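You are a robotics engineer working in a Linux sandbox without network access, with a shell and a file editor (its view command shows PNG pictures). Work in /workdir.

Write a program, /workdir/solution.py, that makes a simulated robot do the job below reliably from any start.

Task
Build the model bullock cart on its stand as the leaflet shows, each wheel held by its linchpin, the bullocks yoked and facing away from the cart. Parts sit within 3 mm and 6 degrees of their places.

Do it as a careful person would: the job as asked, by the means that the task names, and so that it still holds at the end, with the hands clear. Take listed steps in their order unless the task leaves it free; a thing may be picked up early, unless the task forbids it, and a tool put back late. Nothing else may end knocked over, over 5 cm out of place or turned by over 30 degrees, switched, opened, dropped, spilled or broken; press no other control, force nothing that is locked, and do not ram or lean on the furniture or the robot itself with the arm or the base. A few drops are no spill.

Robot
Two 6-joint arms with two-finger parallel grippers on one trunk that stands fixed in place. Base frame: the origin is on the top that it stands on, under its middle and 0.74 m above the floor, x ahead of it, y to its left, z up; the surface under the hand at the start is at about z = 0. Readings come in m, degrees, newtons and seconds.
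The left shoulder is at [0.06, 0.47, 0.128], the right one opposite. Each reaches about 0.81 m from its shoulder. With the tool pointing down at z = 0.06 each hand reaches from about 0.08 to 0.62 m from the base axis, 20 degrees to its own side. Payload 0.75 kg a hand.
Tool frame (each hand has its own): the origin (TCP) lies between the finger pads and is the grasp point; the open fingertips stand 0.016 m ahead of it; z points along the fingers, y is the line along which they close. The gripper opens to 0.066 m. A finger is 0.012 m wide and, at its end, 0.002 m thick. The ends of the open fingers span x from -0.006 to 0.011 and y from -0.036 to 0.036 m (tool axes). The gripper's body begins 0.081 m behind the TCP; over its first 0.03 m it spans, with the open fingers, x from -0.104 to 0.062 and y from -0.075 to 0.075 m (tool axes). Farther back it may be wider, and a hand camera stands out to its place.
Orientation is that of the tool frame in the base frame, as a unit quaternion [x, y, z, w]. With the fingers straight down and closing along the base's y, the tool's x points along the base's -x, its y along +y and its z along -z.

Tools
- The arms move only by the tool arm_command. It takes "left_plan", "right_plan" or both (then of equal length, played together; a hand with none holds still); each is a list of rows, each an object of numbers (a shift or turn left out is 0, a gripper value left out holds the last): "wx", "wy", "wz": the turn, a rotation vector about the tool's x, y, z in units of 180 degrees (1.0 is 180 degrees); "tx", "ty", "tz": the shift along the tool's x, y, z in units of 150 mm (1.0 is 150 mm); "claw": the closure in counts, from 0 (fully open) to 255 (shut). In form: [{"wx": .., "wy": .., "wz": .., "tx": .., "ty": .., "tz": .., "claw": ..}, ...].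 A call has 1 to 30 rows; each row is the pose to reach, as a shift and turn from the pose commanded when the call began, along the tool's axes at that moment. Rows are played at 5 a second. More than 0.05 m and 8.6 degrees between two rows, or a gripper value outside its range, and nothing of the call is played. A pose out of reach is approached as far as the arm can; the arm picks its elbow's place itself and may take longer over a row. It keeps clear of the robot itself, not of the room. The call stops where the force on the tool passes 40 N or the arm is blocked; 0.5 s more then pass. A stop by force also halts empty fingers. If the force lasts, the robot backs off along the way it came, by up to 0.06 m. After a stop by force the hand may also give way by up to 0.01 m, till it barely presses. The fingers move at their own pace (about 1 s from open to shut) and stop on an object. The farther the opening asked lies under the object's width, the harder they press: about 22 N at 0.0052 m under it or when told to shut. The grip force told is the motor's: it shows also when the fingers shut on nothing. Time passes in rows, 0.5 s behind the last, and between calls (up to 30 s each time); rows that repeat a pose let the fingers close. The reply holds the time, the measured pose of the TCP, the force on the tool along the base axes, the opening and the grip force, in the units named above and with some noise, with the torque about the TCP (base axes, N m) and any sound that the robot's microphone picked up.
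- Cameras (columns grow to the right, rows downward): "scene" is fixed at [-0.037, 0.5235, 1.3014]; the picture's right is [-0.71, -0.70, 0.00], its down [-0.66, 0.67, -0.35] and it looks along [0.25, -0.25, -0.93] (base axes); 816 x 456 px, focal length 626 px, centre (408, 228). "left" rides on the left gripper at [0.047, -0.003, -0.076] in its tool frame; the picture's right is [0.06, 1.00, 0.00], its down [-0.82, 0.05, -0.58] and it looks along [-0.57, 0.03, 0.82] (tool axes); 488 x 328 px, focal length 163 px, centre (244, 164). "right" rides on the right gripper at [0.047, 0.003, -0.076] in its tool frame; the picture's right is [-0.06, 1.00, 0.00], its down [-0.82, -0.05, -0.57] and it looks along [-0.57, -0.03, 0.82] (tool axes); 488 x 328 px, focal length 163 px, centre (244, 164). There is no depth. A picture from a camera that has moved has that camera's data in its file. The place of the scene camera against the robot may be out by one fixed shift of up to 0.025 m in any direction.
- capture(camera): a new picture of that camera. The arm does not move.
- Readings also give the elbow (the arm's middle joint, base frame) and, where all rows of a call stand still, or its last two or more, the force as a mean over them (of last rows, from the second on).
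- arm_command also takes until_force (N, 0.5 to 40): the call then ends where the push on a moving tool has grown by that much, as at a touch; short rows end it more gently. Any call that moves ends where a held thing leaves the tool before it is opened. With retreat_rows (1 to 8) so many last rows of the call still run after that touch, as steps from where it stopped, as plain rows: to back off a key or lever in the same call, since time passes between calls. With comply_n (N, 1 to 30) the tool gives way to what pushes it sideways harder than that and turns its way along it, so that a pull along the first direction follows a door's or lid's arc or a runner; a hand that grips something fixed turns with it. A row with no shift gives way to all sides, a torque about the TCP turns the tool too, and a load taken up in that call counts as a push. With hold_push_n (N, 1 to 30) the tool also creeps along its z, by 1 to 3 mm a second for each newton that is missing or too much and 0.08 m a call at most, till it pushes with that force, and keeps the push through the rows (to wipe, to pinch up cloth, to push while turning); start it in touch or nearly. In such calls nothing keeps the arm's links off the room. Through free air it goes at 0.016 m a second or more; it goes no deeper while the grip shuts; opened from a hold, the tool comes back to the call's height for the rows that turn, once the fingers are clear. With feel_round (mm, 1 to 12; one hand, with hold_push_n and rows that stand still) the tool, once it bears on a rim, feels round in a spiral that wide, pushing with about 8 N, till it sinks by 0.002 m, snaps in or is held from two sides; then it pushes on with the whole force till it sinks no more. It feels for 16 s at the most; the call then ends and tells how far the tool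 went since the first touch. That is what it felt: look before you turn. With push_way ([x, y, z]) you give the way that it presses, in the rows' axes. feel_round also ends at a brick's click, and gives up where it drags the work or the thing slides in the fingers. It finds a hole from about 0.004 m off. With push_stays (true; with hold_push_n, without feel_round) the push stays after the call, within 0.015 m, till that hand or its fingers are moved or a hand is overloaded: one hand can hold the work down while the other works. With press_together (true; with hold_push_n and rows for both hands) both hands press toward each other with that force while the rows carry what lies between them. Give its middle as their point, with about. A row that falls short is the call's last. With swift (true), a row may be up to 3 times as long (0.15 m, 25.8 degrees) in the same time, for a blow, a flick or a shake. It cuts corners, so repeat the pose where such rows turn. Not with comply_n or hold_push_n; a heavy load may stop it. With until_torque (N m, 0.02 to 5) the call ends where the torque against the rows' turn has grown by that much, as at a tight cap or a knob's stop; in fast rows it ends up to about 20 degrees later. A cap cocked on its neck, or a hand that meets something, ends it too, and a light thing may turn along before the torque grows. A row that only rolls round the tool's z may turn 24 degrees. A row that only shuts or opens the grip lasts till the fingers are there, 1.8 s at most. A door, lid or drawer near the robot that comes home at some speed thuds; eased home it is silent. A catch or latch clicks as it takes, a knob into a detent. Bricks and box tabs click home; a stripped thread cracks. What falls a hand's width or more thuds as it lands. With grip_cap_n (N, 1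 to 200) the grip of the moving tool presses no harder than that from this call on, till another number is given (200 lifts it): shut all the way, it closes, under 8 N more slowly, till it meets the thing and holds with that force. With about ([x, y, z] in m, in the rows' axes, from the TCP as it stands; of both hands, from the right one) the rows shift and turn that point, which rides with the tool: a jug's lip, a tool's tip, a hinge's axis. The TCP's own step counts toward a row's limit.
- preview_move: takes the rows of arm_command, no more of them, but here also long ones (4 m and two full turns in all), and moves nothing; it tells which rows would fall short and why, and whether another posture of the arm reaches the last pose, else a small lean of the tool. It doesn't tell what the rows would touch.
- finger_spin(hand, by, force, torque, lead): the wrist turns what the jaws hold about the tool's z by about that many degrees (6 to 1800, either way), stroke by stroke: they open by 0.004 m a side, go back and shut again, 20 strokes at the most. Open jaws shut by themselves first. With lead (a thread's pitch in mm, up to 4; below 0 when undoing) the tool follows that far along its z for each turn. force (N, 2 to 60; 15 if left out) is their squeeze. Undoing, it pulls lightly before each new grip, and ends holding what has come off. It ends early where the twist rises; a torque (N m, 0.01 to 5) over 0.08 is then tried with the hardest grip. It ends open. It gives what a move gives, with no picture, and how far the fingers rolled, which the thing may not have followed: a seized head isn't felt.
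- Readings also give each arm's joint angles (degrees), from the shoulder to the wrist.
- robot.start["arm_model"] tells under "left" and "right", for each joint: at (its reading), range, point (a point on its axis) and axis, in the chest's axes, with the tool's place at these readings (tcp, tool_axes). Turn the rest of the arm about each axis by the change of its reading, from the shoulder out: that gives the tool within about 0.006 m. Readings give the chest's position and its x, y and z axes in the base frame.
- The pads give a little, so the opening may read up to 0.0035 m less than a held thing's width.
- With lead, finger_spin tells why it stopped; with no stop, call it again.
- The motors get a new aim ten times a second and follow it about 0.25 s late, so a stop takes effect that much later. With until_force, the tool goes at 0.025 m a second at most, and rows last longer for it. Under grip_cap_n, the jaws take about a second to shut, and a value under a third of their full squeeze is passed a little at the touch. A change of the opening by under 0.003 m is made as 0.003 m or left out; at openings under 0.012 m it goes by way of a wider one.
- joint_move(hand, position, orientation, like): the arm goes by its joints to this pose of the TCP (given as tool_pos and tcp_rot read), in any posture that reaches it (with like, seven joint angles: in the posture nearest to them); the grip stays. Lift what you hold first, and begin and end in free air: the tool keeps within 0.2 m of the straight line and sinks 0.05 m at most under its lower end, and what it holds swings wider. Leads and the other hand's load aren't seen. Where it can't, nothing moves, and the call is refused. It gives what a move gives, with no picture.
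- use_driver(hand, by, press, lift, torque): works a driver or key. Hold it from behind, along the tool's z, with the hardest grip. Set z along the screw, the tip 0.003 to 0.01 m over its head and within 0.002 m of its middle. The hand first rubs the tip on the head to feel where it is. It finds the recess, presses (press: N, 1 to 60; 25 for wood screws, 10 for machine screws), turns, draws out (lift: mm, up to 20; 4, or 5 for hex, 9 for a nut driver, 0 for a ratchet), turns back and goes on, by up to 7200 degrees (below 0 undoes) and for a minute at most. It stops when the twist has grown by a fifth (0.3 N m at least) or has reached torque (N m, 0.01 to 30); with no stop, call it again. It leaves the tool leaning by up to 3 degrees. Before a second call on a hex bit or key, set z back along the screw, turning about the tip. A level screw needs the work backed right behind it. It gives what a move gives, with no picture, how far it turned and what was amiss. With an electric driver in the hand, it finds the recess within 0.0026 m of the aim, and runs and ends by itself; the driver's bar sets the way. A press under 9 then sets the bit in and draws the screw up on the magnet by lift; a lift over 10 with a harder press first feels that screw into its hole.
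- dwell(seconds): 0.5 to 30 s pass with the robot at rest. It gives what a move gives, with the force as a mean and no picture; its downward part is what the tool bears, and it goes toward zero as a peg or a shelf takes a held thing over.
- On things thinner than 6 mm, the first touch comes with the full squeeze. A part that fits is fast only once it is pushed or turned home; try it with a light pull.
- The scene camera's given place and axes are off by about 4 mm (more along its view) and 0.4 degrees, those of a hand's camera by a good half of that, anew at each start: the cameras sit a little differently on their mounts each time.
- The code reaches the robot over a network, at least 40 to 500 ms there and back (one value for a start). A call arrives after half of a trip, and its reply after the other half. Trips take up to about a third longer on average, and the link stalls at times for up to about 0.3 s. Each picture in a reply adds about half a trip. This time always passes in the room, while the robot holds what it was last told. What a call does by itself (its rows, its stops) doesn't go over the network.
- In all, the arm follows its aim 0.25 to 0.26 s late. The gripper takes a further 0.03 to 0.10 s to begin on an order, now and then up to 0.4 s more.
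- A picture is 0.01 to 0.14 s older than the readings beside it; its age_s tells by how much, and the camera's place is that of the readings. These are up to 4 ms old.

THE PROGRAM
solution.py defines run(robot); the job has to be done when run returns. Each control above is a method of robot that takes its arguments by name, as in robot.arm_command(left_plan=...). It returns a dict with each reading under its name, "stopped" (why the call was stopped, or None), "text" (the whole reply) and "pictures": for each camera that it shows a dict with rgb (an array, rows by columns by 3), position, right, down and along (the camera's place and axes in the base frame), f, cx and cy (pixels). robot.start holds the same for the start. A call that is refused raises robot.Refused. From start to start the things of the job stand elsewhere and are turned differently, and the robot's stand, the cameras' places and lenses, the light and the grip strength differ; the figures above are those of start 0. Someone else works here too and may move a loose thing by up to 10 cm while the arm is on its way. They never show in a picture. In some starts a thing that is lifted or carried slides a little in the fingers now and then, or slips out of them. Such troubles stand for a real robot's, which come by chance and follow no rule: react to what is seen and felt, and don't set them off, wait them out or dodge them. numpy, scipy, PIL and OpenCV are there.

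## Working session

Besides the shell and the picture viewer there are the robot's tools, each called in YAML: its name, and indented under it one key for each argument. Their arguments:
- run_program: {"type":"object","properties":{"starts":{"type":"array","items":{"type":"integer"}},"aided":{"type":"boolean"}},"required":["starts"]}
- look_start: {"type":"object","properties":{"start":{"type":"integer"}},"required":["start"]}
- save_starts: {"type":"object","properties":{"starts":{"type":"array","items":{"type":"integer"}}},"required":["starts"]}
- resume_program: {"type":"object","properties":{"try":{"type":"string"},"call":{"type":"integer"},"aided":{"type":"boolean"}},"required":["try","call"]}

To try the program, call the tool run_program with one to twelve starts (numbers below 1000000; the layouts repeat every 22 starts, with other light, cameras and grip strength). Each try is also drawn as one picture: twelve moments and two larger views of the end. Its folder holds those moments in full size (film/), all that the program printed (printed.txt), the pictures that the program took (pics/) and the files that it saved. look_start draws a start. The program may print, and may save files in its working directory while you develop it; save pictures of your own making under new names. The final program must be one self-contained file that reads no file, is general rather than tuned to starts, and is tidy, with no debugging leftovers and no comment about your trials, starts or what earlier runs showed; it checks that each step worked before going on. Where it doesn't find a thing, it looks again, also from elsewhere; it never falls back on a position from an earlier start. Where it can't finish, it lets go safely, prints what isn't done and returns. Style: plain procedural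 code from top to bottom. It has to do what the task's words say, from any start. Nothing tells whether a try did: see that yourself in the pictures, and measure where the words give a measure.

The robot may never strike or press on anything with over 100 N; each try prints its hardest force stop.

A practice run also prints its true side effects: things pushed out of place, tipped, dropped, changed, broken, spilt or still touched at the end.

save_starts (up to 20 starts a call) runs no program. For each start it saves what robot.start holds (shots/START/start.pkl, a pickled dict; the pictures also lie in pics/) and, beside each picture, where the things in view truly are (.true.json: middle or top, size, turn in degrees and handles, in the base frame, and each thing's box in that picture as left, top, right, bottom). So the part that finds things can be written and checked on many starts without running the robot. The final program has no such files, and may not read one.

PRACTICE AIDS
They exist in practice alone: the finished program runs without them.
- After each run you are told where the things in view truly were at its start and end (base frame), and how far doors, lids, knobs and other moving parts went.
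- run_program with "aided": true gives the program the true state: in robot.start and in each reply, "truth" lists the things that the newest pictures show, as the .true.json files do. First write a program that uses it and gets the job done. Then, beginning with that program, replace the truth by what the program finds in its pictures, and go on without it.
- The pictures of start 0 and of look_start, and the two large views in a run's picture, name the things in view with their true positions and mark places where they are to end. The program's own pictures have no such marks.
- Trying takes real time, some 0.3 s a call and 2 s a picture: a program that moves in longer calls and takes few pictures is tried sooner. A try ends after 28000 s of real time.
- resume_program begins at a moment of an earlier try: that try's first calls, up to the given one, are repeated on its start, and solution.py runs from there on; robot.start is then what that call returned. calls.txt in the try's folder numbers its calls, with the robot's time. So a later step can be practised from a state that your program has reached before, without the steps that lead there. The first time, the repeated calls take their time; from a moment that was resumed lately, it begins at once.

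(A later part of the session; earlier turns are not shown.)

```bash
cd /workdir; ls; wc -l src/*.py dev/*.py solution.py; cat solution.py
```

```text
dev
pics
runs
shots
solution.py
src
start0
w
   185 src/p1_geometry.py
   115 src/p2_shapes.py
   212 src/p3_edges.py
   139 src/p4_filter.py
   252 src/p5_motion.py
   169 src/p6_looking.py
   223 src/p7_planning.py
   179 src/p8_actions.py
    25 dev/ba.py
    80 dev/ba2.py
     9 dev/c1.py
     6 dev/c2.py
    14 dev/c3.py
    18 dev/c4.py
    15 dev/c5.py
     8 dev/c6.py
    38 dev/cal.py
    71 dev/drv.py
    81 dev/harness.py
    35 dev/kin.py
    32 dev/lib.py
    14 dev/models.py
    55 dev/par.py
    18 dev/rect.py
    21 dev/t1.py
    13 dev/t2.py
    25 dev/t3.py
    24 dev/t4.py
    14 dev/t5.py
    17 dev/t6.py
     7 dev/t7.py
    17 dev/t8.py
    18 dev/t9.py
   132 dev/vis.py
    12 solution.py
  2293 total
import sys; sys.path.insert(0,'/workdir/dev')
from harness import *
def run(robot):
  try:
    robot=Rob(robot); set_up(robot); list_things(); calib(); checkpoint('calibrated')
    for p in world.parts:
        if not p.known: continue
        t=time.process_time(); p.tries=0; build_in(p); say(p.name,p.done,p.tries,np.array(misfit(p))*U6[1:4],time.process_time()-t)
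        if p.parent in world.arms or (p.name=='bed' and not p.done): break
        if p.name=='bed': world.landmarks.append(p)
    for a in world.arms: park(a)
  finally: save()
```

```bash
cd /workdir; cat src/p1_geometry.py src/p2_shapes.py
```

```text
import itertools
from types import SimpleNamespace as Record

import cv2
import numpy as np
from numpy.linalg import inv, norm
from scipy.spatial import cKDTree
from scipy.spatial.transform import Rotation

# ---------------------------------------------------------------- poses

MM, DEG = 1e-3, np.pi / 180
X, Y, Z = np.eye(3)


def frame(place=(0, 0, 0), axes=np.eye(3)):
    pose = np.eye(4)
    pose[:3, :3], pose[:3, 3] = axes, place
    return pose


def turn(axis, angle):
    return frame(axes=cv2.Rodrigues(np.asarray(axis, float) * angle)[0])


def from_twist(twist):
    return frame(twist[:3], cv2.Rodrigues(np.array(twist[3:], float))[0])


def to_twist(pose):
    return np.r_[pose[:3, 3], Rotation.from_matrix(pose[:3, :3]).as_rotvec()]


def adjoint(pose):
    """Carries a twist from the pose's own axes into its parent's."""
    out = np.kron(np.eye(2), pose[:3, :3])
    out[:3, 3:] = np.cross(pose[:3, 3], pose[:3, :3].T).T
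    return out


def apply(pose, points):
    return np.asarray(points) @ pose[:3, :3].T + pose[:3, 3]


def unit(vector):
    return vector / (norm(vector, axis=-1, keepdims=True) + 1e-12)


def spread(mm, degrees):
    """The covariance of a twist with these standard deviations."""
    return np.diag(np.r_[np.broadcast_to(mm, 3) * MM, np.broadcast_to(degrees, 3) * DEG] ** 2)


# ---------------------------------------------------------------- arm kinematics

SHOULDER = {"left": np.array([0.06, 0.47, 0.128]), "right": np.array([0.06, -0.47, 0.128])}
UPPER_ARM, FOREARM, HAND_LENGTH = np.array([0.06, 0, 0.3]), 0.3, 0.1997
FLANGE = turn(Y, np.pi / 2)[:3, :3]


def linkage(side, q):
    """The tool's pose, and a point on and the direction of each joint's axis."""
    axes, directions = np.eye(3), []
    points = [SHOULDER[side]]
    links = (0 * X, UPPER_ARM, FOREARM * X, 0 * X, 0 * X, HAND_LENGTH * X)
    for angle, axis, link in zip(q, (Z, Y, Y, X, Y, X), links):
        directions.append(axes @ axis)
        axes = axes @ cv2.Rodrigues(axis * angle)[0]
        points.append(points[-1] + axes @ link)
    return frame(points[-1], axes @ FLANGE), np.array(points[:-1]), np.array(directions)


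def tool_at(side, q):
    return linkage(side, q)[0]


def jacobian(side, q):
    """The tool's twist, in its own axes, for a turn of each joint."""
    tool, points, directions = linkage(side, q)
    axes = tool[:3, :3]
    return np.hstack([np.cross(directions, tool[:3, 3] - points) @ axes, directions @ axes]).T


def joints_at(side, tool):
    """Elbow-up joint angles for one tool pose or an array of them."""
    tx, ty, tz, place = (tool[..., :3, k] for k in range(4))
    wrist = place - HAND_LENGTH * tz - SHOULDER[side]
    far, upper = norm(wrist, axis=-1), norm(UPPER_ARM)
    rise = np.arcsin(wrist[..., 2] / far)
    at_shoulder = np.arccos(np.clip((upper**2 + far**2 - FOREARM**2) / (2 * upper * far), -1, 1))
    at_wrist = np.arccos(np.clip((FOREARM**2 + far**2 - upper**2) / (2 * FOREARM * far), -1, 1))
    waist, pitch = np.arctan2(wrist[..., 1], wrist[..., 0]), at_wrist - rise
    shoulder = np.arctan2(UPPER_ARM[2], UPPER_ARM[0]) - rise - at_shoulder
    along = np.stack([np.cos(waist) * np.cos(pitch), np.sin(waist) * np.cos(pitch), -np.sin(pitch)], -1)
    across = np.stack([-np.sin(waist), np.cos(waist), 0 * waist], -1)
    roll = np.arctan2((across * tz).sum(-1), (np.cross(across, along) * tz).sum(-1))
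    bend = np.arccos(np.clip((along * tz).sum(-1), -1, 1))
    spin = np.arctan2((along * ty).sum(-1), -(along * tx).sum(-1))
    return np.stack([waist, shoulder, pitch - shoulder, roll, bend, spin], -1)


# ---------------------------------------------------------------- convex solids
# A solid is given, in millimetres, as a stack of rings with equally many corners.


def box(x0, x1, y0, y1, z0, z1):
    return np.array([[(x0, y0, z), (x1, y0, z), (x1, y1, z), (x0, y1, z)] for z in (z0, z1)], float)


def lathe(outline, at=(0, 0, 0), axis=2, corners=20):
    """A round solid from (radius, height) pairs."""
    a = np.arange(corners) * 2 * np.pi / corners
    rings = np.array([np.c_[r * np.cos(a), r * np.sin(a), np.full(corners, h)] for r, h in outline])
    return np.roll(rings, axis + 1, -1) + at


def egg(at, radii, pitch=0):
    a = np.linspace(0.2, np.pi - 0.2, 8)
    ball = lathe(zip(np.sin(a), -np.cos(a)), axis=0, corners=14)
    return apply(turn(Y, pitch * DEG), ball * radii) + at


def rod(start, end, start_radius, end_radius):
    way = np.subtract(end, start)
    axes = Rotation.align_vectors([way], [Z])[0].as_matrix()
    return apply(frame(start, axes), lathe([(start_radius, 0), (end_radius, norm(way))], corners=8))


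def convex(rings):
    """The planes of a solid, and its edges with the normals of the faces at either side."""
    here = np.asarray(rings, float) * MM
    beside = np.roll(here, -1, 1)
    count, corners = here.shape[:2]
    middle = here.mean((0, 1))
    normals = np.vstack([np.cross(beside[1:] - here[:-1], here[1:] - beside[:-1]).reshape(-1, 3),
                         np.cross(here, beside).sum(1)[[0, -1]]])
    on_face = np.vstack([(here[1:] + here[:-1] + beside[1:] + beside[:-1]).reshape(-1, 3) / 4,
                         here.mean(1)[[0, -1]]])
    normals = unit(normals) * np.sign(((on_face - middle) * normals).sum(1))[:, None]
    sides = np.arange((count - 1) * corners).reshape(-1, corners)
    faces = np.vstack([np.full(corners, sides.size), sides, np.full(corners, sides.size + 1)])
    return Record(rings=here, normals=normals, offsets=(normals * on_face).sum(1),
                  middle=middle, radius=norm(here - middle, axis=2).max(),
                  starts=np.vstack([here.reshape(-1, 3), here[:-1].reshape(-1, 3)]),
                  ends=np.vstack([beside.reshape(-1, 3), here[1:].reshape(-1, 3)]),
                  face_a=normals[np.r_[faces[:-1].ravel(), sides.ravel()]],
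                  face_b=normals[np.r_[faces[1:].ravel(), np.roll(sides, 1, 1).ravel()]])


def surface_points(rings, spacing):
    """Points that cover the surface of a solid."""
    ends = [np.broadcast_to(rings[k].mean(0), rings[:1].shape) for k in (0, -1)]
    grid = np.vstack([ends[0], rings, ends[1]])
    grid = np.hstack([grid, grid[:, :1]])
    for _ in range(2):
        steps = np.ceil(norm(np.diff(grid, axis=0), axis=2).max(1) / spacing).astype(int)
        strips = [np.linspace(a, b, n, endpoint=False) for a, b, n in zip(grid, grid[1:], steps)]
        grid = np.vstack(strips + [grid[-1:]]).swapaxes(0, 1)
    points = grid.reshape(-1, 3)
    return points[np.unique(np.round(points / spacing * 1.3), axis=0, return_index=True)[1]]


SMOOTH, CREASE, HOLE = range(3)


def shape(*pieces):
    """A rigid shape from (paint, rings, holes...) pieces. One without paint only blocks the view."""
    solids, edges = [], []
    for paint, rings, *holes in pieces:
        solid = convex(rings)
        solid.paint, solid.holes = paint, [convex(hole) for hole in holes]
        solids.append(solid)
        for body in [solid] + solid.holes:
            sharp = (body.face_a * body.face_b).sum(1) < 0.6
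            kind = np.where(sharp, CREASE if body is solid else HOLE, SMOOTH)
            used = (sharp | (body is solid)) & bool(paint)
            columns = body.starts, body.ends, body.face_a, body.face_b, kind, np.full(len(kind), paint)
            edges.append([column[used] for column in columns])
    starts, ends, face_a, face_b, kind, paint = map(np.concatenate, zip(*edges))
    middles, radii = np.array([s.middle for s in solids]), np.array([s.radius for s in solids])
    corners = np.vstack([s.rings.reshape(-1, 3) for s in solids])
    middle = (corners.min(0) + corners.max(0)) / 2
    return Record(solids=solids, middles=middles, radii=radii, corners=corners, middle=middle,
                  radius=norm(corners - middle, axis=1).max(), starts=starts, ends=ends,
                  face_a=face_a, face_b=face_b, kind=kind, paint=paint)


# ---------------------------------------------------------------- shapes (millimetres)
# The stand's frame is the cart's: x points from the axle to the bullocks and y to the cart's left.

SIDES = (1, -1)
AXLE_X, AXLE_Z, PIN_Y = -65, 58, 60
PEGS_X = (-88, -45)


def peg(x, radius, foot, top):
    return "brown", lathe([(radius, foot), (radius, top - 2), (radius - 1, top)], (x, 0, 0))


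def spindle(side):
    outline = [(5, 34 * side), (5, 65 * side), (2.6, 70 * side)]
    return "steel", lathe(outline, (AXLE_X, 0, AXLE_Z), axis=1, corners=12)


STAND = shape(
    ("grey", box(-135, 135, -80, 80, 2, 16), *[box(41.4, 102.6, 20.4 * s, 43.6 * s, 8, 16) for s in SIDES]),
    ("black", box(-90, -30, -7.2, 7.2, 16, 50)),
    ("brown", box(-100, -20, -18, 18, 50, 68)),
    ("brown", box(-73, -57, -34, 34, 50, 67)),
    *[spindle(s) for s in SIDES], *[peg(x, 3.8, 68, 79.5) for x in PEGS_X])
BOARD = shape(("pine", box(-140, 140, -130, 130, 0, 14)))
LEAFLET = shape(("white", apply(turn(Y, 35.8 * DEG), box(-2, 0, -210, 210, 0, 326))))
WHEEL = shape(
    ("red", lathe([(40, -4), (40, 4)], corners=48), lathe([(33, -4), (33, 4)], corners=48)),
    ("", lathe([(32, -1.5), (32, 1.5)])),
    ("red", lathe([(10.4, -10), (10.4, 10)]), lathe([(5.4, -10), (5.4, 10)])))
PIN = shape(
    ("brass", lathe([(0.5, 0), (1.2, 2.5), (1.2, 12.5)])),
    ("brass", lathe([(2.8, 12.5), (2.8, 19.8)])),
    ("brass", lathe([(2.9, 19.8), (5.9, 22.8), (5.9, 34), (2.7, 37)])))
DOLL = shape(
    ("green", lathe([(5, 0), (7, 1.7), (7, 24), (5.6, 30.8)])),
    ("skin", egg((0, 0, 34.4), (6.7, 6.7, 6.7), 90)),
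    ("green", egg((0, 0, 37.2), (4.2, 6.6, 6.6), 90)))
YOKE = shape(
    ("orange", box(-6.5, 6.5, -50, 50, 0, 10), lathe([(3.9, 0), (3.9, 10)])),
    *[("orange", egg((0, 50.5 * s, 5), (5.5, 5.5, 5.5))) for s in SIDES])
BED = shape(
    ("yellow", box(-125, 0, -28, 28, 0, 12), *[box(-117.5, -32.5, 19 * s, 25 * s, 4, 12) for s in SIDES],
     *[lathe([(4.3, 0), (4.3, 12)], (x, 0, 0)) for x in PEGS_X], lathe([(7.5, 4), (7.5, 12)], (-14, 0, 0))),
    ("yellow", box(-1, 106, -6, 6, 0, 12)),
    peg(97.2, 3.3, 12, 26))
RAIL = shape(
    ("blue", box(-46, 46, -2.5, 2.5, 37, 43)),
    ("blue", box(-42, 42, -2.5, 2.5, 0, 13)),
    *[("blue", box(x - 2.5, x + 2.5, -2, 2, 13, 37)) for x in np.linspace(-38.2, 38.2, 7)])


def bullock(coat):
    pieces = [("green", box(-30, 30, -11, 11, 0, 10)),
              ("pink", egg((-7.7, 0, 52.3), (14.4, 12.8, 16))),
              (coat, egg((-3.8, 0, 52.3), (32.2, 12.7, 16.3))),
              (coat, egg((4.2, 0, 69.6), (7.9, 5.9, 8))),
              (coat, egg((24.4, 0, 59.8), (15, 7.6, 11.7), -20)),
              (coat, egg((45.1, 0, 64.5), (11.8, 7.2, 7.8), 34))]
    for s in SIDES:
        pieces += [(coat, rod((x, 6 * s, 10), (x, 6 * s, 46), 2.7, 4.2)) for x in (-24, 17.2)]
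        pieces += [(coat, egg((40, 9.6 * s, 66.4), (1.6, 3.6, 2.5))),
                   ("orange", rod((41, 4 * s, 68), (41.4, 8 * s, 78), 2.2, 1.8)),
                   ("orange", rod((41.4, 8 * s, 78), (41.5, 8 * s, 86), 1.8, 1))]
    return shape(*pieces)


# The hand, in the tool's frame. The middle of a fingertip's edge is at TIP.
TIP = np.array([3.7, 0, 15.7])


def finger_ring(z, outer=None):
    back = TIP[2] - z
    near, far, inner, outer = -1.4 - 0.36 * back, 8.9 + 0.19 * back, 0.1 * back - 0.1, outer or 0.8 + 0.48 * back
    return [(near, inner, z), (far, inner, z), (far, outer, z), (near, outer, z)]


FINGER_END = np.array([finger_ring(TIP[2]), finger_ring(-25)])
FINGER_ROOT = [np.array([finger_ring(-25), finger_ring(-42, 25), finger_ring(-58, 25)]),
               lathe([(10, 7.3), (10, 26.5)], (16, 0, -50.5), axis=1, corners=12), box(-19, 18.5, 7.6, 26, -81, -57)]
PALM = [box(-25, 20, -78, 78, -103, -74), box(-105, -25, -22, 22, -135, -88), box(-32, 32, -32, 32, -200, -103)]
CAMERA_BOX = box(20, 60, -12, 12, -111, -74)


def hand_shape(gap):
    pieces = [("black", FINGER_END)] + [("", rings) for rings in FINGER_ROOT]
    fingers = [(paint, (rings + Y * gap / 2 / MM) * (1, s, 1)) for s in SIDES for paint, rings in pieces]
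    return shape(*fingers, *[("", rings) for rings in PALM])


def balls(solids, spacing, radius):
    """Balls (x, y, z, radius) in metres that cover some solids."""
    points = np.vstack([surface_points(rings, spacing) for rings in solids])
    return np.c_[points, np.full(len(points), radius)] * MM


FINGER_BALLS = np.vstack([balls([np.array([finger_ring(TIP[2]), finger_ring(0)])], 3, 0),
                          balls([np.array([finger_ring(0), finger_ring(-25)])], 5, 1.5), balls(FINGER_ROOT, 12, 5)])
PALM_BALLS = balls(PALM + [CAMERA_BOX], 20, 10)
BASE_BALLS = balls([lathe([(105, 0), (105, 8)]), lathe([(85, 8), (85, 95)]), lathe([(50, 95), (50, 180)])], 7, 0)


def hand_balls(gap):
    finger = FINGER_BALLS + (0, gap / 2, 0, 0)
    return np.vstack([finger, finger * (1, -1, 1, 1), PALM_BALLS])


def skin(form):
    """Balls that cover a shape, closer together on its small solids and along its sharp edges."""
    sharp = form.kind == CREASE
    lines = [np.linspace(a, b, int(norm(a - b) / (2 * MM)), endpoint=False)
             for a, b in zip(form.starts[sharp], form.ends[sharp])]
    faces = [balls([solid.rings / MM], np.clip(solid.radius / MM / 12, 2.5, 7), 0) for solid in form.solids]
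    return np.vstack(faces + [np.c_[line, np.zeros(len(line))] for line in lines])
```

```bash
cd /workdir; cat src/p3_edges.py src/p4_filter.py
```

```text
# ---------------------------------------------------------------- fitting a shape to a picture
# In this part a "pose" is that of a shape in the camera's frame.

# Hue (degrees), saturation and brightness between which a pixel shows a paint.
PAINTS = {
    "red": ((-14, 9), (0.5, 2), (0.12, 2)),
    "orange": ((8, 31), (0.55, 2), (0.3, 2)),
    "brass": ((24, 52), (0.6, 2), (0.2, 2)),
    "yellow": ((43, 68), (0.42, 2), (0.25, 2)),
    "green": ((95, 165), (0.28, 2), (0.06, 2)),
    "blue": ((205, 250), (0.3, 2), (0.1, 2)),
    "pink": ((-45, -12), (0.3, 2), (0.2, 2)),
    "pine": ((31, 60), (0.12, 0.56), (0.35, 2)),
    "white": ((-999, 999), (-1, 0.2), (0.4, 2)),
    "grey": ((-999, 999), (-1, 0.17), (0.2, 0.92)),
    "black": ((-999, 999), (-1, 0.45), (-1, 0.4)),
}


def likeness(picture, paint):
    """For each pixel, how well its colour suits the paint, from 0 to 1."""
    if paint not in picture.paints:
        hue, saturation, value = cv2.split(cv2.cvtColor(picture.rgb / 255, cv2.COLOR_RGB2HSV))
        like = np.ones_like(hue)
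        for level, (low, high), soft in zip(((hue + 80) % 360 - 80, saturation, value),
                                            PAINTS.get(paint, ()), (5, 0.1, 0.1)):
            like *= np.clip(0.5 + np.minimum(level - low, high - level) / soft, 0, 1)
        picture.paints[paint] = like
    return picture.paints[paint]


def pixels(picture, points):
    return points[..., :2] / np.maximum(points[..., 2:], 1e-3) * picture.f + picture.centre


def in_frame(picture, uv, border=3):
    return ((uv > border) & (uv < np.array(picture.rgb.shape[1::-1]) - border)).all(-1)


def read_at(image, uv):
    return cv2.remap(image, uv.astype(np.float32), None, cv2.INTER_LINEAR, borderMode=cv2.BORDER_REPLICATE)


def crossing(solid, eye, rays, grown):
    """Where rays enter and leave a solid, as fractions of their length."""
    slope = rays @ solid.normals.T + 1e-13
    at = (solid.offsets + grown - solid.normals @ eye) / slope
    return np.where(slope < 0, at, -9).max(1), np.where(slope > 0, at, 9).min(1)


def hidden(form, pose, points, halo=0.0):
    """Which points lie behind a shape, or within an angle of its outline."""
    eye, rays = -pose[:3, 3] @ pose[:3, :3], points @ pose[:3, :3]
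    length, middles = norm(rays, axis=1), form.middles - eye
    distance, ahead = norm(middles, axis=1), unit(rays) @ middles.T
    grown = distance * halo if halo else np.full(len(distance), -0.15 * MM)
    nearest = np.clip(ahead, 0, length[:, None])
    close = distance**2 - 2 * nearest * ahead + nearest**2 < (form.radii + 2 * abs(grown)) ** 2
    behind = np.zeros(len(points), bool)
    for k in np.flatnonzero(close.any(0)):
        solid, i = form.solids[k], np.flatnonzero(close[:, k] & ~behind)
        enter, leave = crossing(solid, eye, rays[i], grown[k])
        leave = np.minimum(leave, 1 - (0.2 * MM + 3 * max(grown[k], 0)) / length[i])
        hit = (enter < leave) & (leave > 0)
        for hole in solid.holes:
            opens, closes = crossing(hole, eye, rays[i], abs(grown[k]) + 0.01 * MM)
            hit &= (opens > enter) | (closes < leave)
        behind[i[hit]] = True
    return behind


def outline(picture, form, pose, blockers, step=2.5):
    """Points, some pixels apart, along the edges of a shape that the camera sees."""
    to_eye = -pose[:3, 3] @ pose[:3, :3] - form.starts
    seen_a, seen_b = (to_eye * form.face_a).sum(1) > 0, (to_eye * form.face_b).sum(1) > 0
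    rim = (seen_a != seen_b) & (form.kind != HOLE)
    starts, ends = apply(pose, form.starts), apply(pose, form.ends)
    edge = np.flatnonzero((rim | (form.kind == HOLE) | (form.kind == CREASE) & seen_a)
                          & (np.maximum(starts[:, 2], ends[:, 2]) > 0.02))
    a, b = starts[edge], ends[edge]
    cut = a + (b - a) * ((0.02 - a[:, 2:]) / (b[:, 2:] - a[:, 2:] + 1e-12))
    a, b = np.where(a[:, 2:] < 0.02, cut, a), np.where(b[:, 2:] < 0.02, cut, b)
    run = pixels(picture, b) - pixels(picture, a)
    marks = np.r_[0, np.cumsum(norm(run, axis=1))]
    along = np.arange(step / 2, marks[-1], step)
    i = np.searchsorted(marks, along) - 1
    part = ((along - marks[i]) / (marks[i + 1] - marks[i]))[:, None]
    points = a[i] + (b - a)[i] * part * a[i, 2:] / (part * a[i, 2:] + (1 - part) * b[i, 2:])
    keep = np.flatnonzero(in_frame(picture, pixels(picture, points)))
    keep = keep[~hidden(form, pose, points[keep])]
    for other, where in blockers:
        keep = keep[~hidden(other, where, points[keep], 1.5 / picture.f)]
    points, edge, normal = points[keep], edge[i[keep]], unit(run[i[keep]])[:, ::-1] * (1, -1)
    slope = np.c_[normal, -(normal * points[:, :2]).sum(1) / points[:, 2]] * picture.f / points[:, 2:]
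    slope = slope @ pose[:3, :3]
    outward = np.where((slope * (form.face_a + form.face_b)[edge]).sum(1) < 0, -1, 1)[:, None]
    slope = np.c_[slope, np.cross(apply(inv(pose), points), slope)] * outward
    return Record(points=points, uv=pixels(picture, points), normal=normal * outward, slope=slope,
                  rim=rim[edge], paint=form.paint[edge], edge=edge)


def across(edges, offsets, aside=0.0):
    """Pixel positions on lines across the edges."""
    start = edges.uv + aside * edges.normal[:, ::-1] * (1, -1)
    return start[:, None] + np.asarray(offsets)[:, None] * edges.normal[:, None]


def painted(picture, edges, offsets):
    """How well the pixels across each edge suit that edge's paint."""
    uv = across(edges, offsets)
    like = np.zeros(uv.shape[:2])
    for paint in set(edges.paint):
        like[edges.paint == paint] = read_at(likeness(picture, paint), uv[edges.paint == paint])
    return like


def contrast(picture, edges, reach, step):
    """Offsets across the edges, and the colour change per pixel at each."""
    offsets, lag = np.arange(-reach - 1, reach + 1.01, step), round(1 / step)
    light = sum(read_at(picture.light, across(edges, offsets, aside)) for aside in (-1, 0, 1)) / 3
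    levels = 116 * (light.mean(1, keepdims=True) + 0.004) ** -0.55
    return (offsets[lag:] + offsets[:-lag]) / 2, norm((light[:, lag:] - light[:, :-lag]) * levels, axis=2)


def rough_fit(picture, form, pose, doubt, blockers):
    """The pose within the doubt whose edges lie best on the picture's, and its score, by a shrinking search."""
    edges = outline(picture, form, pose, blockers, 2.5 if form.radius < 0.03 else 5)
    if len(edges.uv) < 8:
        return pose, 0
    root = np.linalg.cholesky(doubt + 1e-14 * np.eye(6))
    slope = edges.slope @ root
    wide = min(np.percentile(norm(slope, axis=1), 90), 10)
    offsets, change = contrast(picture, edges, int(3 * wide) + 3, 1)
    merit = np.minimum(change / 14, 1) * (change >= 0.9 * cv2.dilate(change, np.ones((1, 3))))
    inside, outside = painted(picture, edges, offsets - 1.5), painted(picture, edges, offsets + 1.5)
    merit *= np.where(edges.rim[:, None], 0.45 + 0.4 * inside + 0.15 * inside * (1 - outside), 0.6)
    chance = np.random.default_rng(0)
    tries = chance.normal(size=(1200, 6)) * 1.2
    tries[0] = 0
    for blur in np.geomspace(max(wide / 2, 1.3), 0.9, 5):
        table = (merit[:, :, None] * np.exp(-0.5 * ((offsets[:, None] - offsets) / blur) ** 2)).max(1)
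        table[:, [0, -1]] = 0
        column = np.clip(np.rint(tries @ slope.T - offsets[0]).astype(int), 0, len(offsets) - 1)
        score = 80 * table[np.arange(len(table)), column].mean(1) - 0.5 * (tries**2).sum(1)
        best = tries[np.argsort(-score)[:20]]
        jitter = chance.normal(size=(800, 6)) * chance.uniform(0.1, 1, (800, 1)) * blur / max(wide, 1.5)
        tries = np.vstack([best, np.repeat(best, 40, 0) + jitter])
    return pose @ from_twist(root @ best[0]), score.max()


def broad_fit(picture, form, pose, doubt, blockers):
    """As rough_fit, for a doubt so large that the search has to begin in many places."""
    doubt = doubt + 1e-14 * np.eye(6)
    middle = frame(form.middle)
    carry, chance = adjoint(inv(middle)), np.random.default_rng(0)
    seeds = chance.multivariate_normal(np.zeros(6), carry @ doubt @ carry.T, 30) * np.linspace(0, 1, 30)[:, None] ** 0.2
    poses = [pose @ middle @ from_twist(seed) @ inv(middle) for seed in seeds]
    for kept, share in ((6, 0.45), (2, 0.25), (1, 0.15)):
        fits = [rough_fit(picture, form, start, doubt * share**2, blockers) for start in poses]
        offs = [to_twist(inv(pose) @ found) for found, _ in fits]
        scores = [score - 0.5 * off @ np.linalg.solve(doubt + spread(0.3, 0.1), off) for (_, score), off in zip(fits, offs)]
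        poses = [fits[k][0] for k in np.argsort(scores)[::-1][:kept]]
    return poses[0]


def match_edges(picture, edges, reach):
    """For each edge point, how far off the picture's edge is and how far that can be trusted."""
    offsets, change = contrast(picture, edges, reach, 0.25)
    before, here, after = change[:, :-2], change[:, 1:-1], change[:, 2:]
    merit = ((here >= before) & (here > after)) * np.minimum(here, 25) ** 0.7
    merit *= np.exp(-((offsets[1:-1] / reach) ** 2))
    at = np.arange(len(merit)), merit.argmax(1)
    bend = np.minimum(before[at] - 2 * here[at] + after[at], -1e-6)
    trust = np.clip((here[at] - 3) / 9, 0, 1) * (merit[at] > 0)
    return offsets[1:-1][at[1]] + 0.125 * (before[at] - after[at]) / bend, trust


def crowded(edges):
    """Edge points with a second edge so close beside them that the two blur into one."""
    i, j = cKDTree(edges.uv).query_pairs(3, output_type="ndarray").T
    apart = abs(((edges.uv[i] - edges.uv[j]) * edges.normal[i]).sum(1))
    twin = (abs((edges.normal[i] * edges.normal[j]).sum(1)) > 0.93) & (apart > 0.5) & (apart < 2.3)
    return np.isin(np.arange(len(edges.uv)), np.r_[i[twin], j[twin]])


def fine_fit(picture, form, pose, expected, doubt, blockers):
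    """Least-squares fit of the edges: the pose, its normal equations and how well it is borne out."""
    prior = np.diag(np.full(7, 1 / 0.25**2))
    prior[:6, :6] = inv(doubt + 1e-14 * np.eye(6))
    for reach in (3.5, 2.2, 1.5):
        edges = outline(picture, form, pose, blockers, 1.5 if form.radius < 0.03 else 2.5)
        if len(edges.uv) < 12:
            return None
        error, trust = match_edges(picture, edges, reach)
        base = trust * np.where(crowded(edges), 0.3, 2)
        # The seventh unknown is how much fatter the outline looks than it is.
        slope, step = np.c_[edges.slope, edges.rim], np.zeros(7)
        pull = prior @ np.r_[to_twist(inv(expected) @ pose), 0]
        for scale in np.array([2, 1.4, 1, 1]) * reach / 3.2:
            weighted = slope.T * base / (1 + ((error - slope @ step) / scale) ** 2) ** 2
            step = np.linalg.solve(weighted @ slope + prior, weighted @ error - pull)
        anchor, pose = pose, pose @ from_twist(step[:6])
    matrix, vector = weighted @ slope, weighted @ error
    share = matrix[:6, 6] / (matrix[6, 6] + prior[6, 6])
    edges.good = (trust > 0.25) & (abs(error - slope @ step) < 0.8)
    shown = edges.rim if edges.rim.any() else ~edges.rim
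    return Record(pose=pose, anchor=anchor, edges=edges, count=int(edges.good.sum()),
                  matrix=matrix[:6, :6] - np.outer(share, matrix[6, :6]), vector=vector[:6] - share * vector[6],
                  support=edges.good[shown].mean(),
                  colour=painted(picture, edges, (-2.5, -1.5)).max(1)[shown].mean())


# ---------------------------------------------------------------- what is where
# One Kalman filter holds the pose of every body (hands, cameras, things) and the errors of the
# joint readings. A body's pose is kept in the frame of its parent: a hand, the stand or none.

world = Record()
WOBBLE = spread(0.3, 0.12)


class Body(Record):
    """A record that equals only itself."""
    __eq__, __hash__ = object.__eq__, object.__hash__


def new_states(doubt):
    size = len(world.doubt)
    world.doubt = np.pad(world.doubt, (0, 6))
    world.doubt[size:, size:] = doubt
    return slice(size, size + 6)


def new_body(name, form, pose, doubt, parent=None):
    body = Body(name=name, form=form, pose=pose, parent=parent, slot=new_states(doubt), side=None, known=True)
    world.bodies.append(body)
    return body


def locate(body):
    """A body's pose in the base frame, and its twist per unit of each state of the filter."""
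    above, slope = locate(body.parent) if body.parent else (frame(), np.zeros((6, len(world.doubt))))
    if body.side:
        above = tool_at(body.side, body.joints + body.offsets)
        slope[:, body.offset_slot] = jacobian(body.side, body.joints + body.offsets)
    slope = adjoint(inv(body.pose)) @ slope
    slope[:, body.slot] += np.eye(6)
    return above @ body.pose, slope


def place_of(body):
    return locate(body)[0]


def relative(base, body):
    """As locate, but in the frame of another body."""
    (base_pose, base_slope), (pose, slope) = locate(base), locate(body)
    pose = inv(base_pose) @ pose
    return pose, slope - adjoint(inv(pose)) @ base_slope


def shift_states(change):
    for body in world.bodies:
        body.pose = body.pose @ from_twist(change[body.slot])
        if body.side:
            body.offsets = body.offsets + change[body.offset_slot]


def blend(measure, matrix, vector):
    """Takes in normal equations for a twist; measure() gives that twist and its slope."""
    done = np.zeros(len(world.doubt))
    for _ in range(3):
        twist, slope = measure()
        gain = world.doubt @ slope.T @ inv(np.eye(6) + matrix @ slope @ world.doubt @ slope.T)
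        change = gain @ (vector + matrix @ (slope @ done - twist))
        shift_states(change - done)
        done = change
    doubt = world.doubt - gain @ matrix @ slope @ world.doubt
    world.doubt = (doubt + doubt.T) / 2


def own_doubt(body, doubt, about):
    """A doubt that is given in the frame about, in the body's own frame."""
    carry = adjoint(inv(place_of(body)) @ about)
    return carry @ doubt @ carry.T


def loosen(body, doubt):
    world.doubt[body.slot, body.slot] += doubt


def attach(body, parent):
    """Makes a body, where it is now, ride with a new parent."""
    body.pose, slope = relative(parent, body) if parent else locate(body)
    body.parent = parent
    carry = np.eye(len(world.doubt))
    carry[body.slot] = slope
    world.doubt = carry @ world.doubt @ carry.T


def set_joints(arm, joints):
    """New readings. The part of their error that depends on the posture fades into a new one."""
    kept = np.exp(-abs(joints - arm.joints).sum() / 1.0 - 0.01)
    arm.joints, arm.pose = joints, from_twist(kept * to_twist(arm.pose))
    world.doubt[arm.slot] *= kept
    world.doubt[:, arm.slot] *= kept
    world.doubt[arm.slot, arm.slot] += (1 - kept**2) * WOBBLE


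def take_fit(picture, body, fit):
    """Takes a fit into the filter, trusting it no further than the model and the lens allow."""
    middle = fit.edges.points.mean(0)
    distance = norm(middle) / MM
    sight = frame(middle, Rotation.align_vectors([middle], [Z])[0].as_matrix())
    carry = adjoint(inv(fit.anchor) @ sight)
    floor = carry @ spread(distance * np.array([6e-4, 6e-4, 2e-3]), 0.08) @ carry.T
    weight = 1 / (1 + fit.count / 300)
    soften = inv(np.eye(6) + weight * fit.matrix @ floor) * weight

    def measure():
        pose, slope = relative(picture.arm.camera, body)
        return to_twist(inv(fit.anchor) @ pose), slope

    blend(measure, soften @ fit.matrix, soften @ fit.vector)


def blockers_in(picture, but):
    """The shapes, with their poses in the camera's frame, that may hide the body but."""
    view = inv(place_of(picture.arm.camera))
    return [(body.form, view @ place_of(body)) for body in world.bodies
            if body.form and body.known and body is not but]


def fit_body(picture, body, extra=0):
    """Fits a body near where the filter expects it, give or take an extra doubt."""
    expected, slope = relative(picture.arm.camera, body)
    doubt, blockers = slope @ world.doubt @ slope.T + extra, blockers_in(picture, body)
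    edges, pose = outline(picture, body.form, expected, blockers, 3), expected
    if len(edges.uv) < 10:
        return None
    wide = np.percentile(((edges.slope @ doubt) * edges.slope).sum(1), 90) ** 0.5
    if wide > 6:
        pose = broad_fit(picture, body.form, pose, doubt, blockers)
    elif wide > 0.8:
        pose = rough_fit(picture, body.form, pose, doubt, blockers)[0]
    fit = fine_fit(picture, body.form, pose, expected, doubt, blockers)
    if fit:
        off = to_twist(inv(expected) @ fit.pose)
        fit.surprise, fit.extra = off @ np.linalg.solve(doubt + spread(0.1, 0.05), off), extra
    return fit
```

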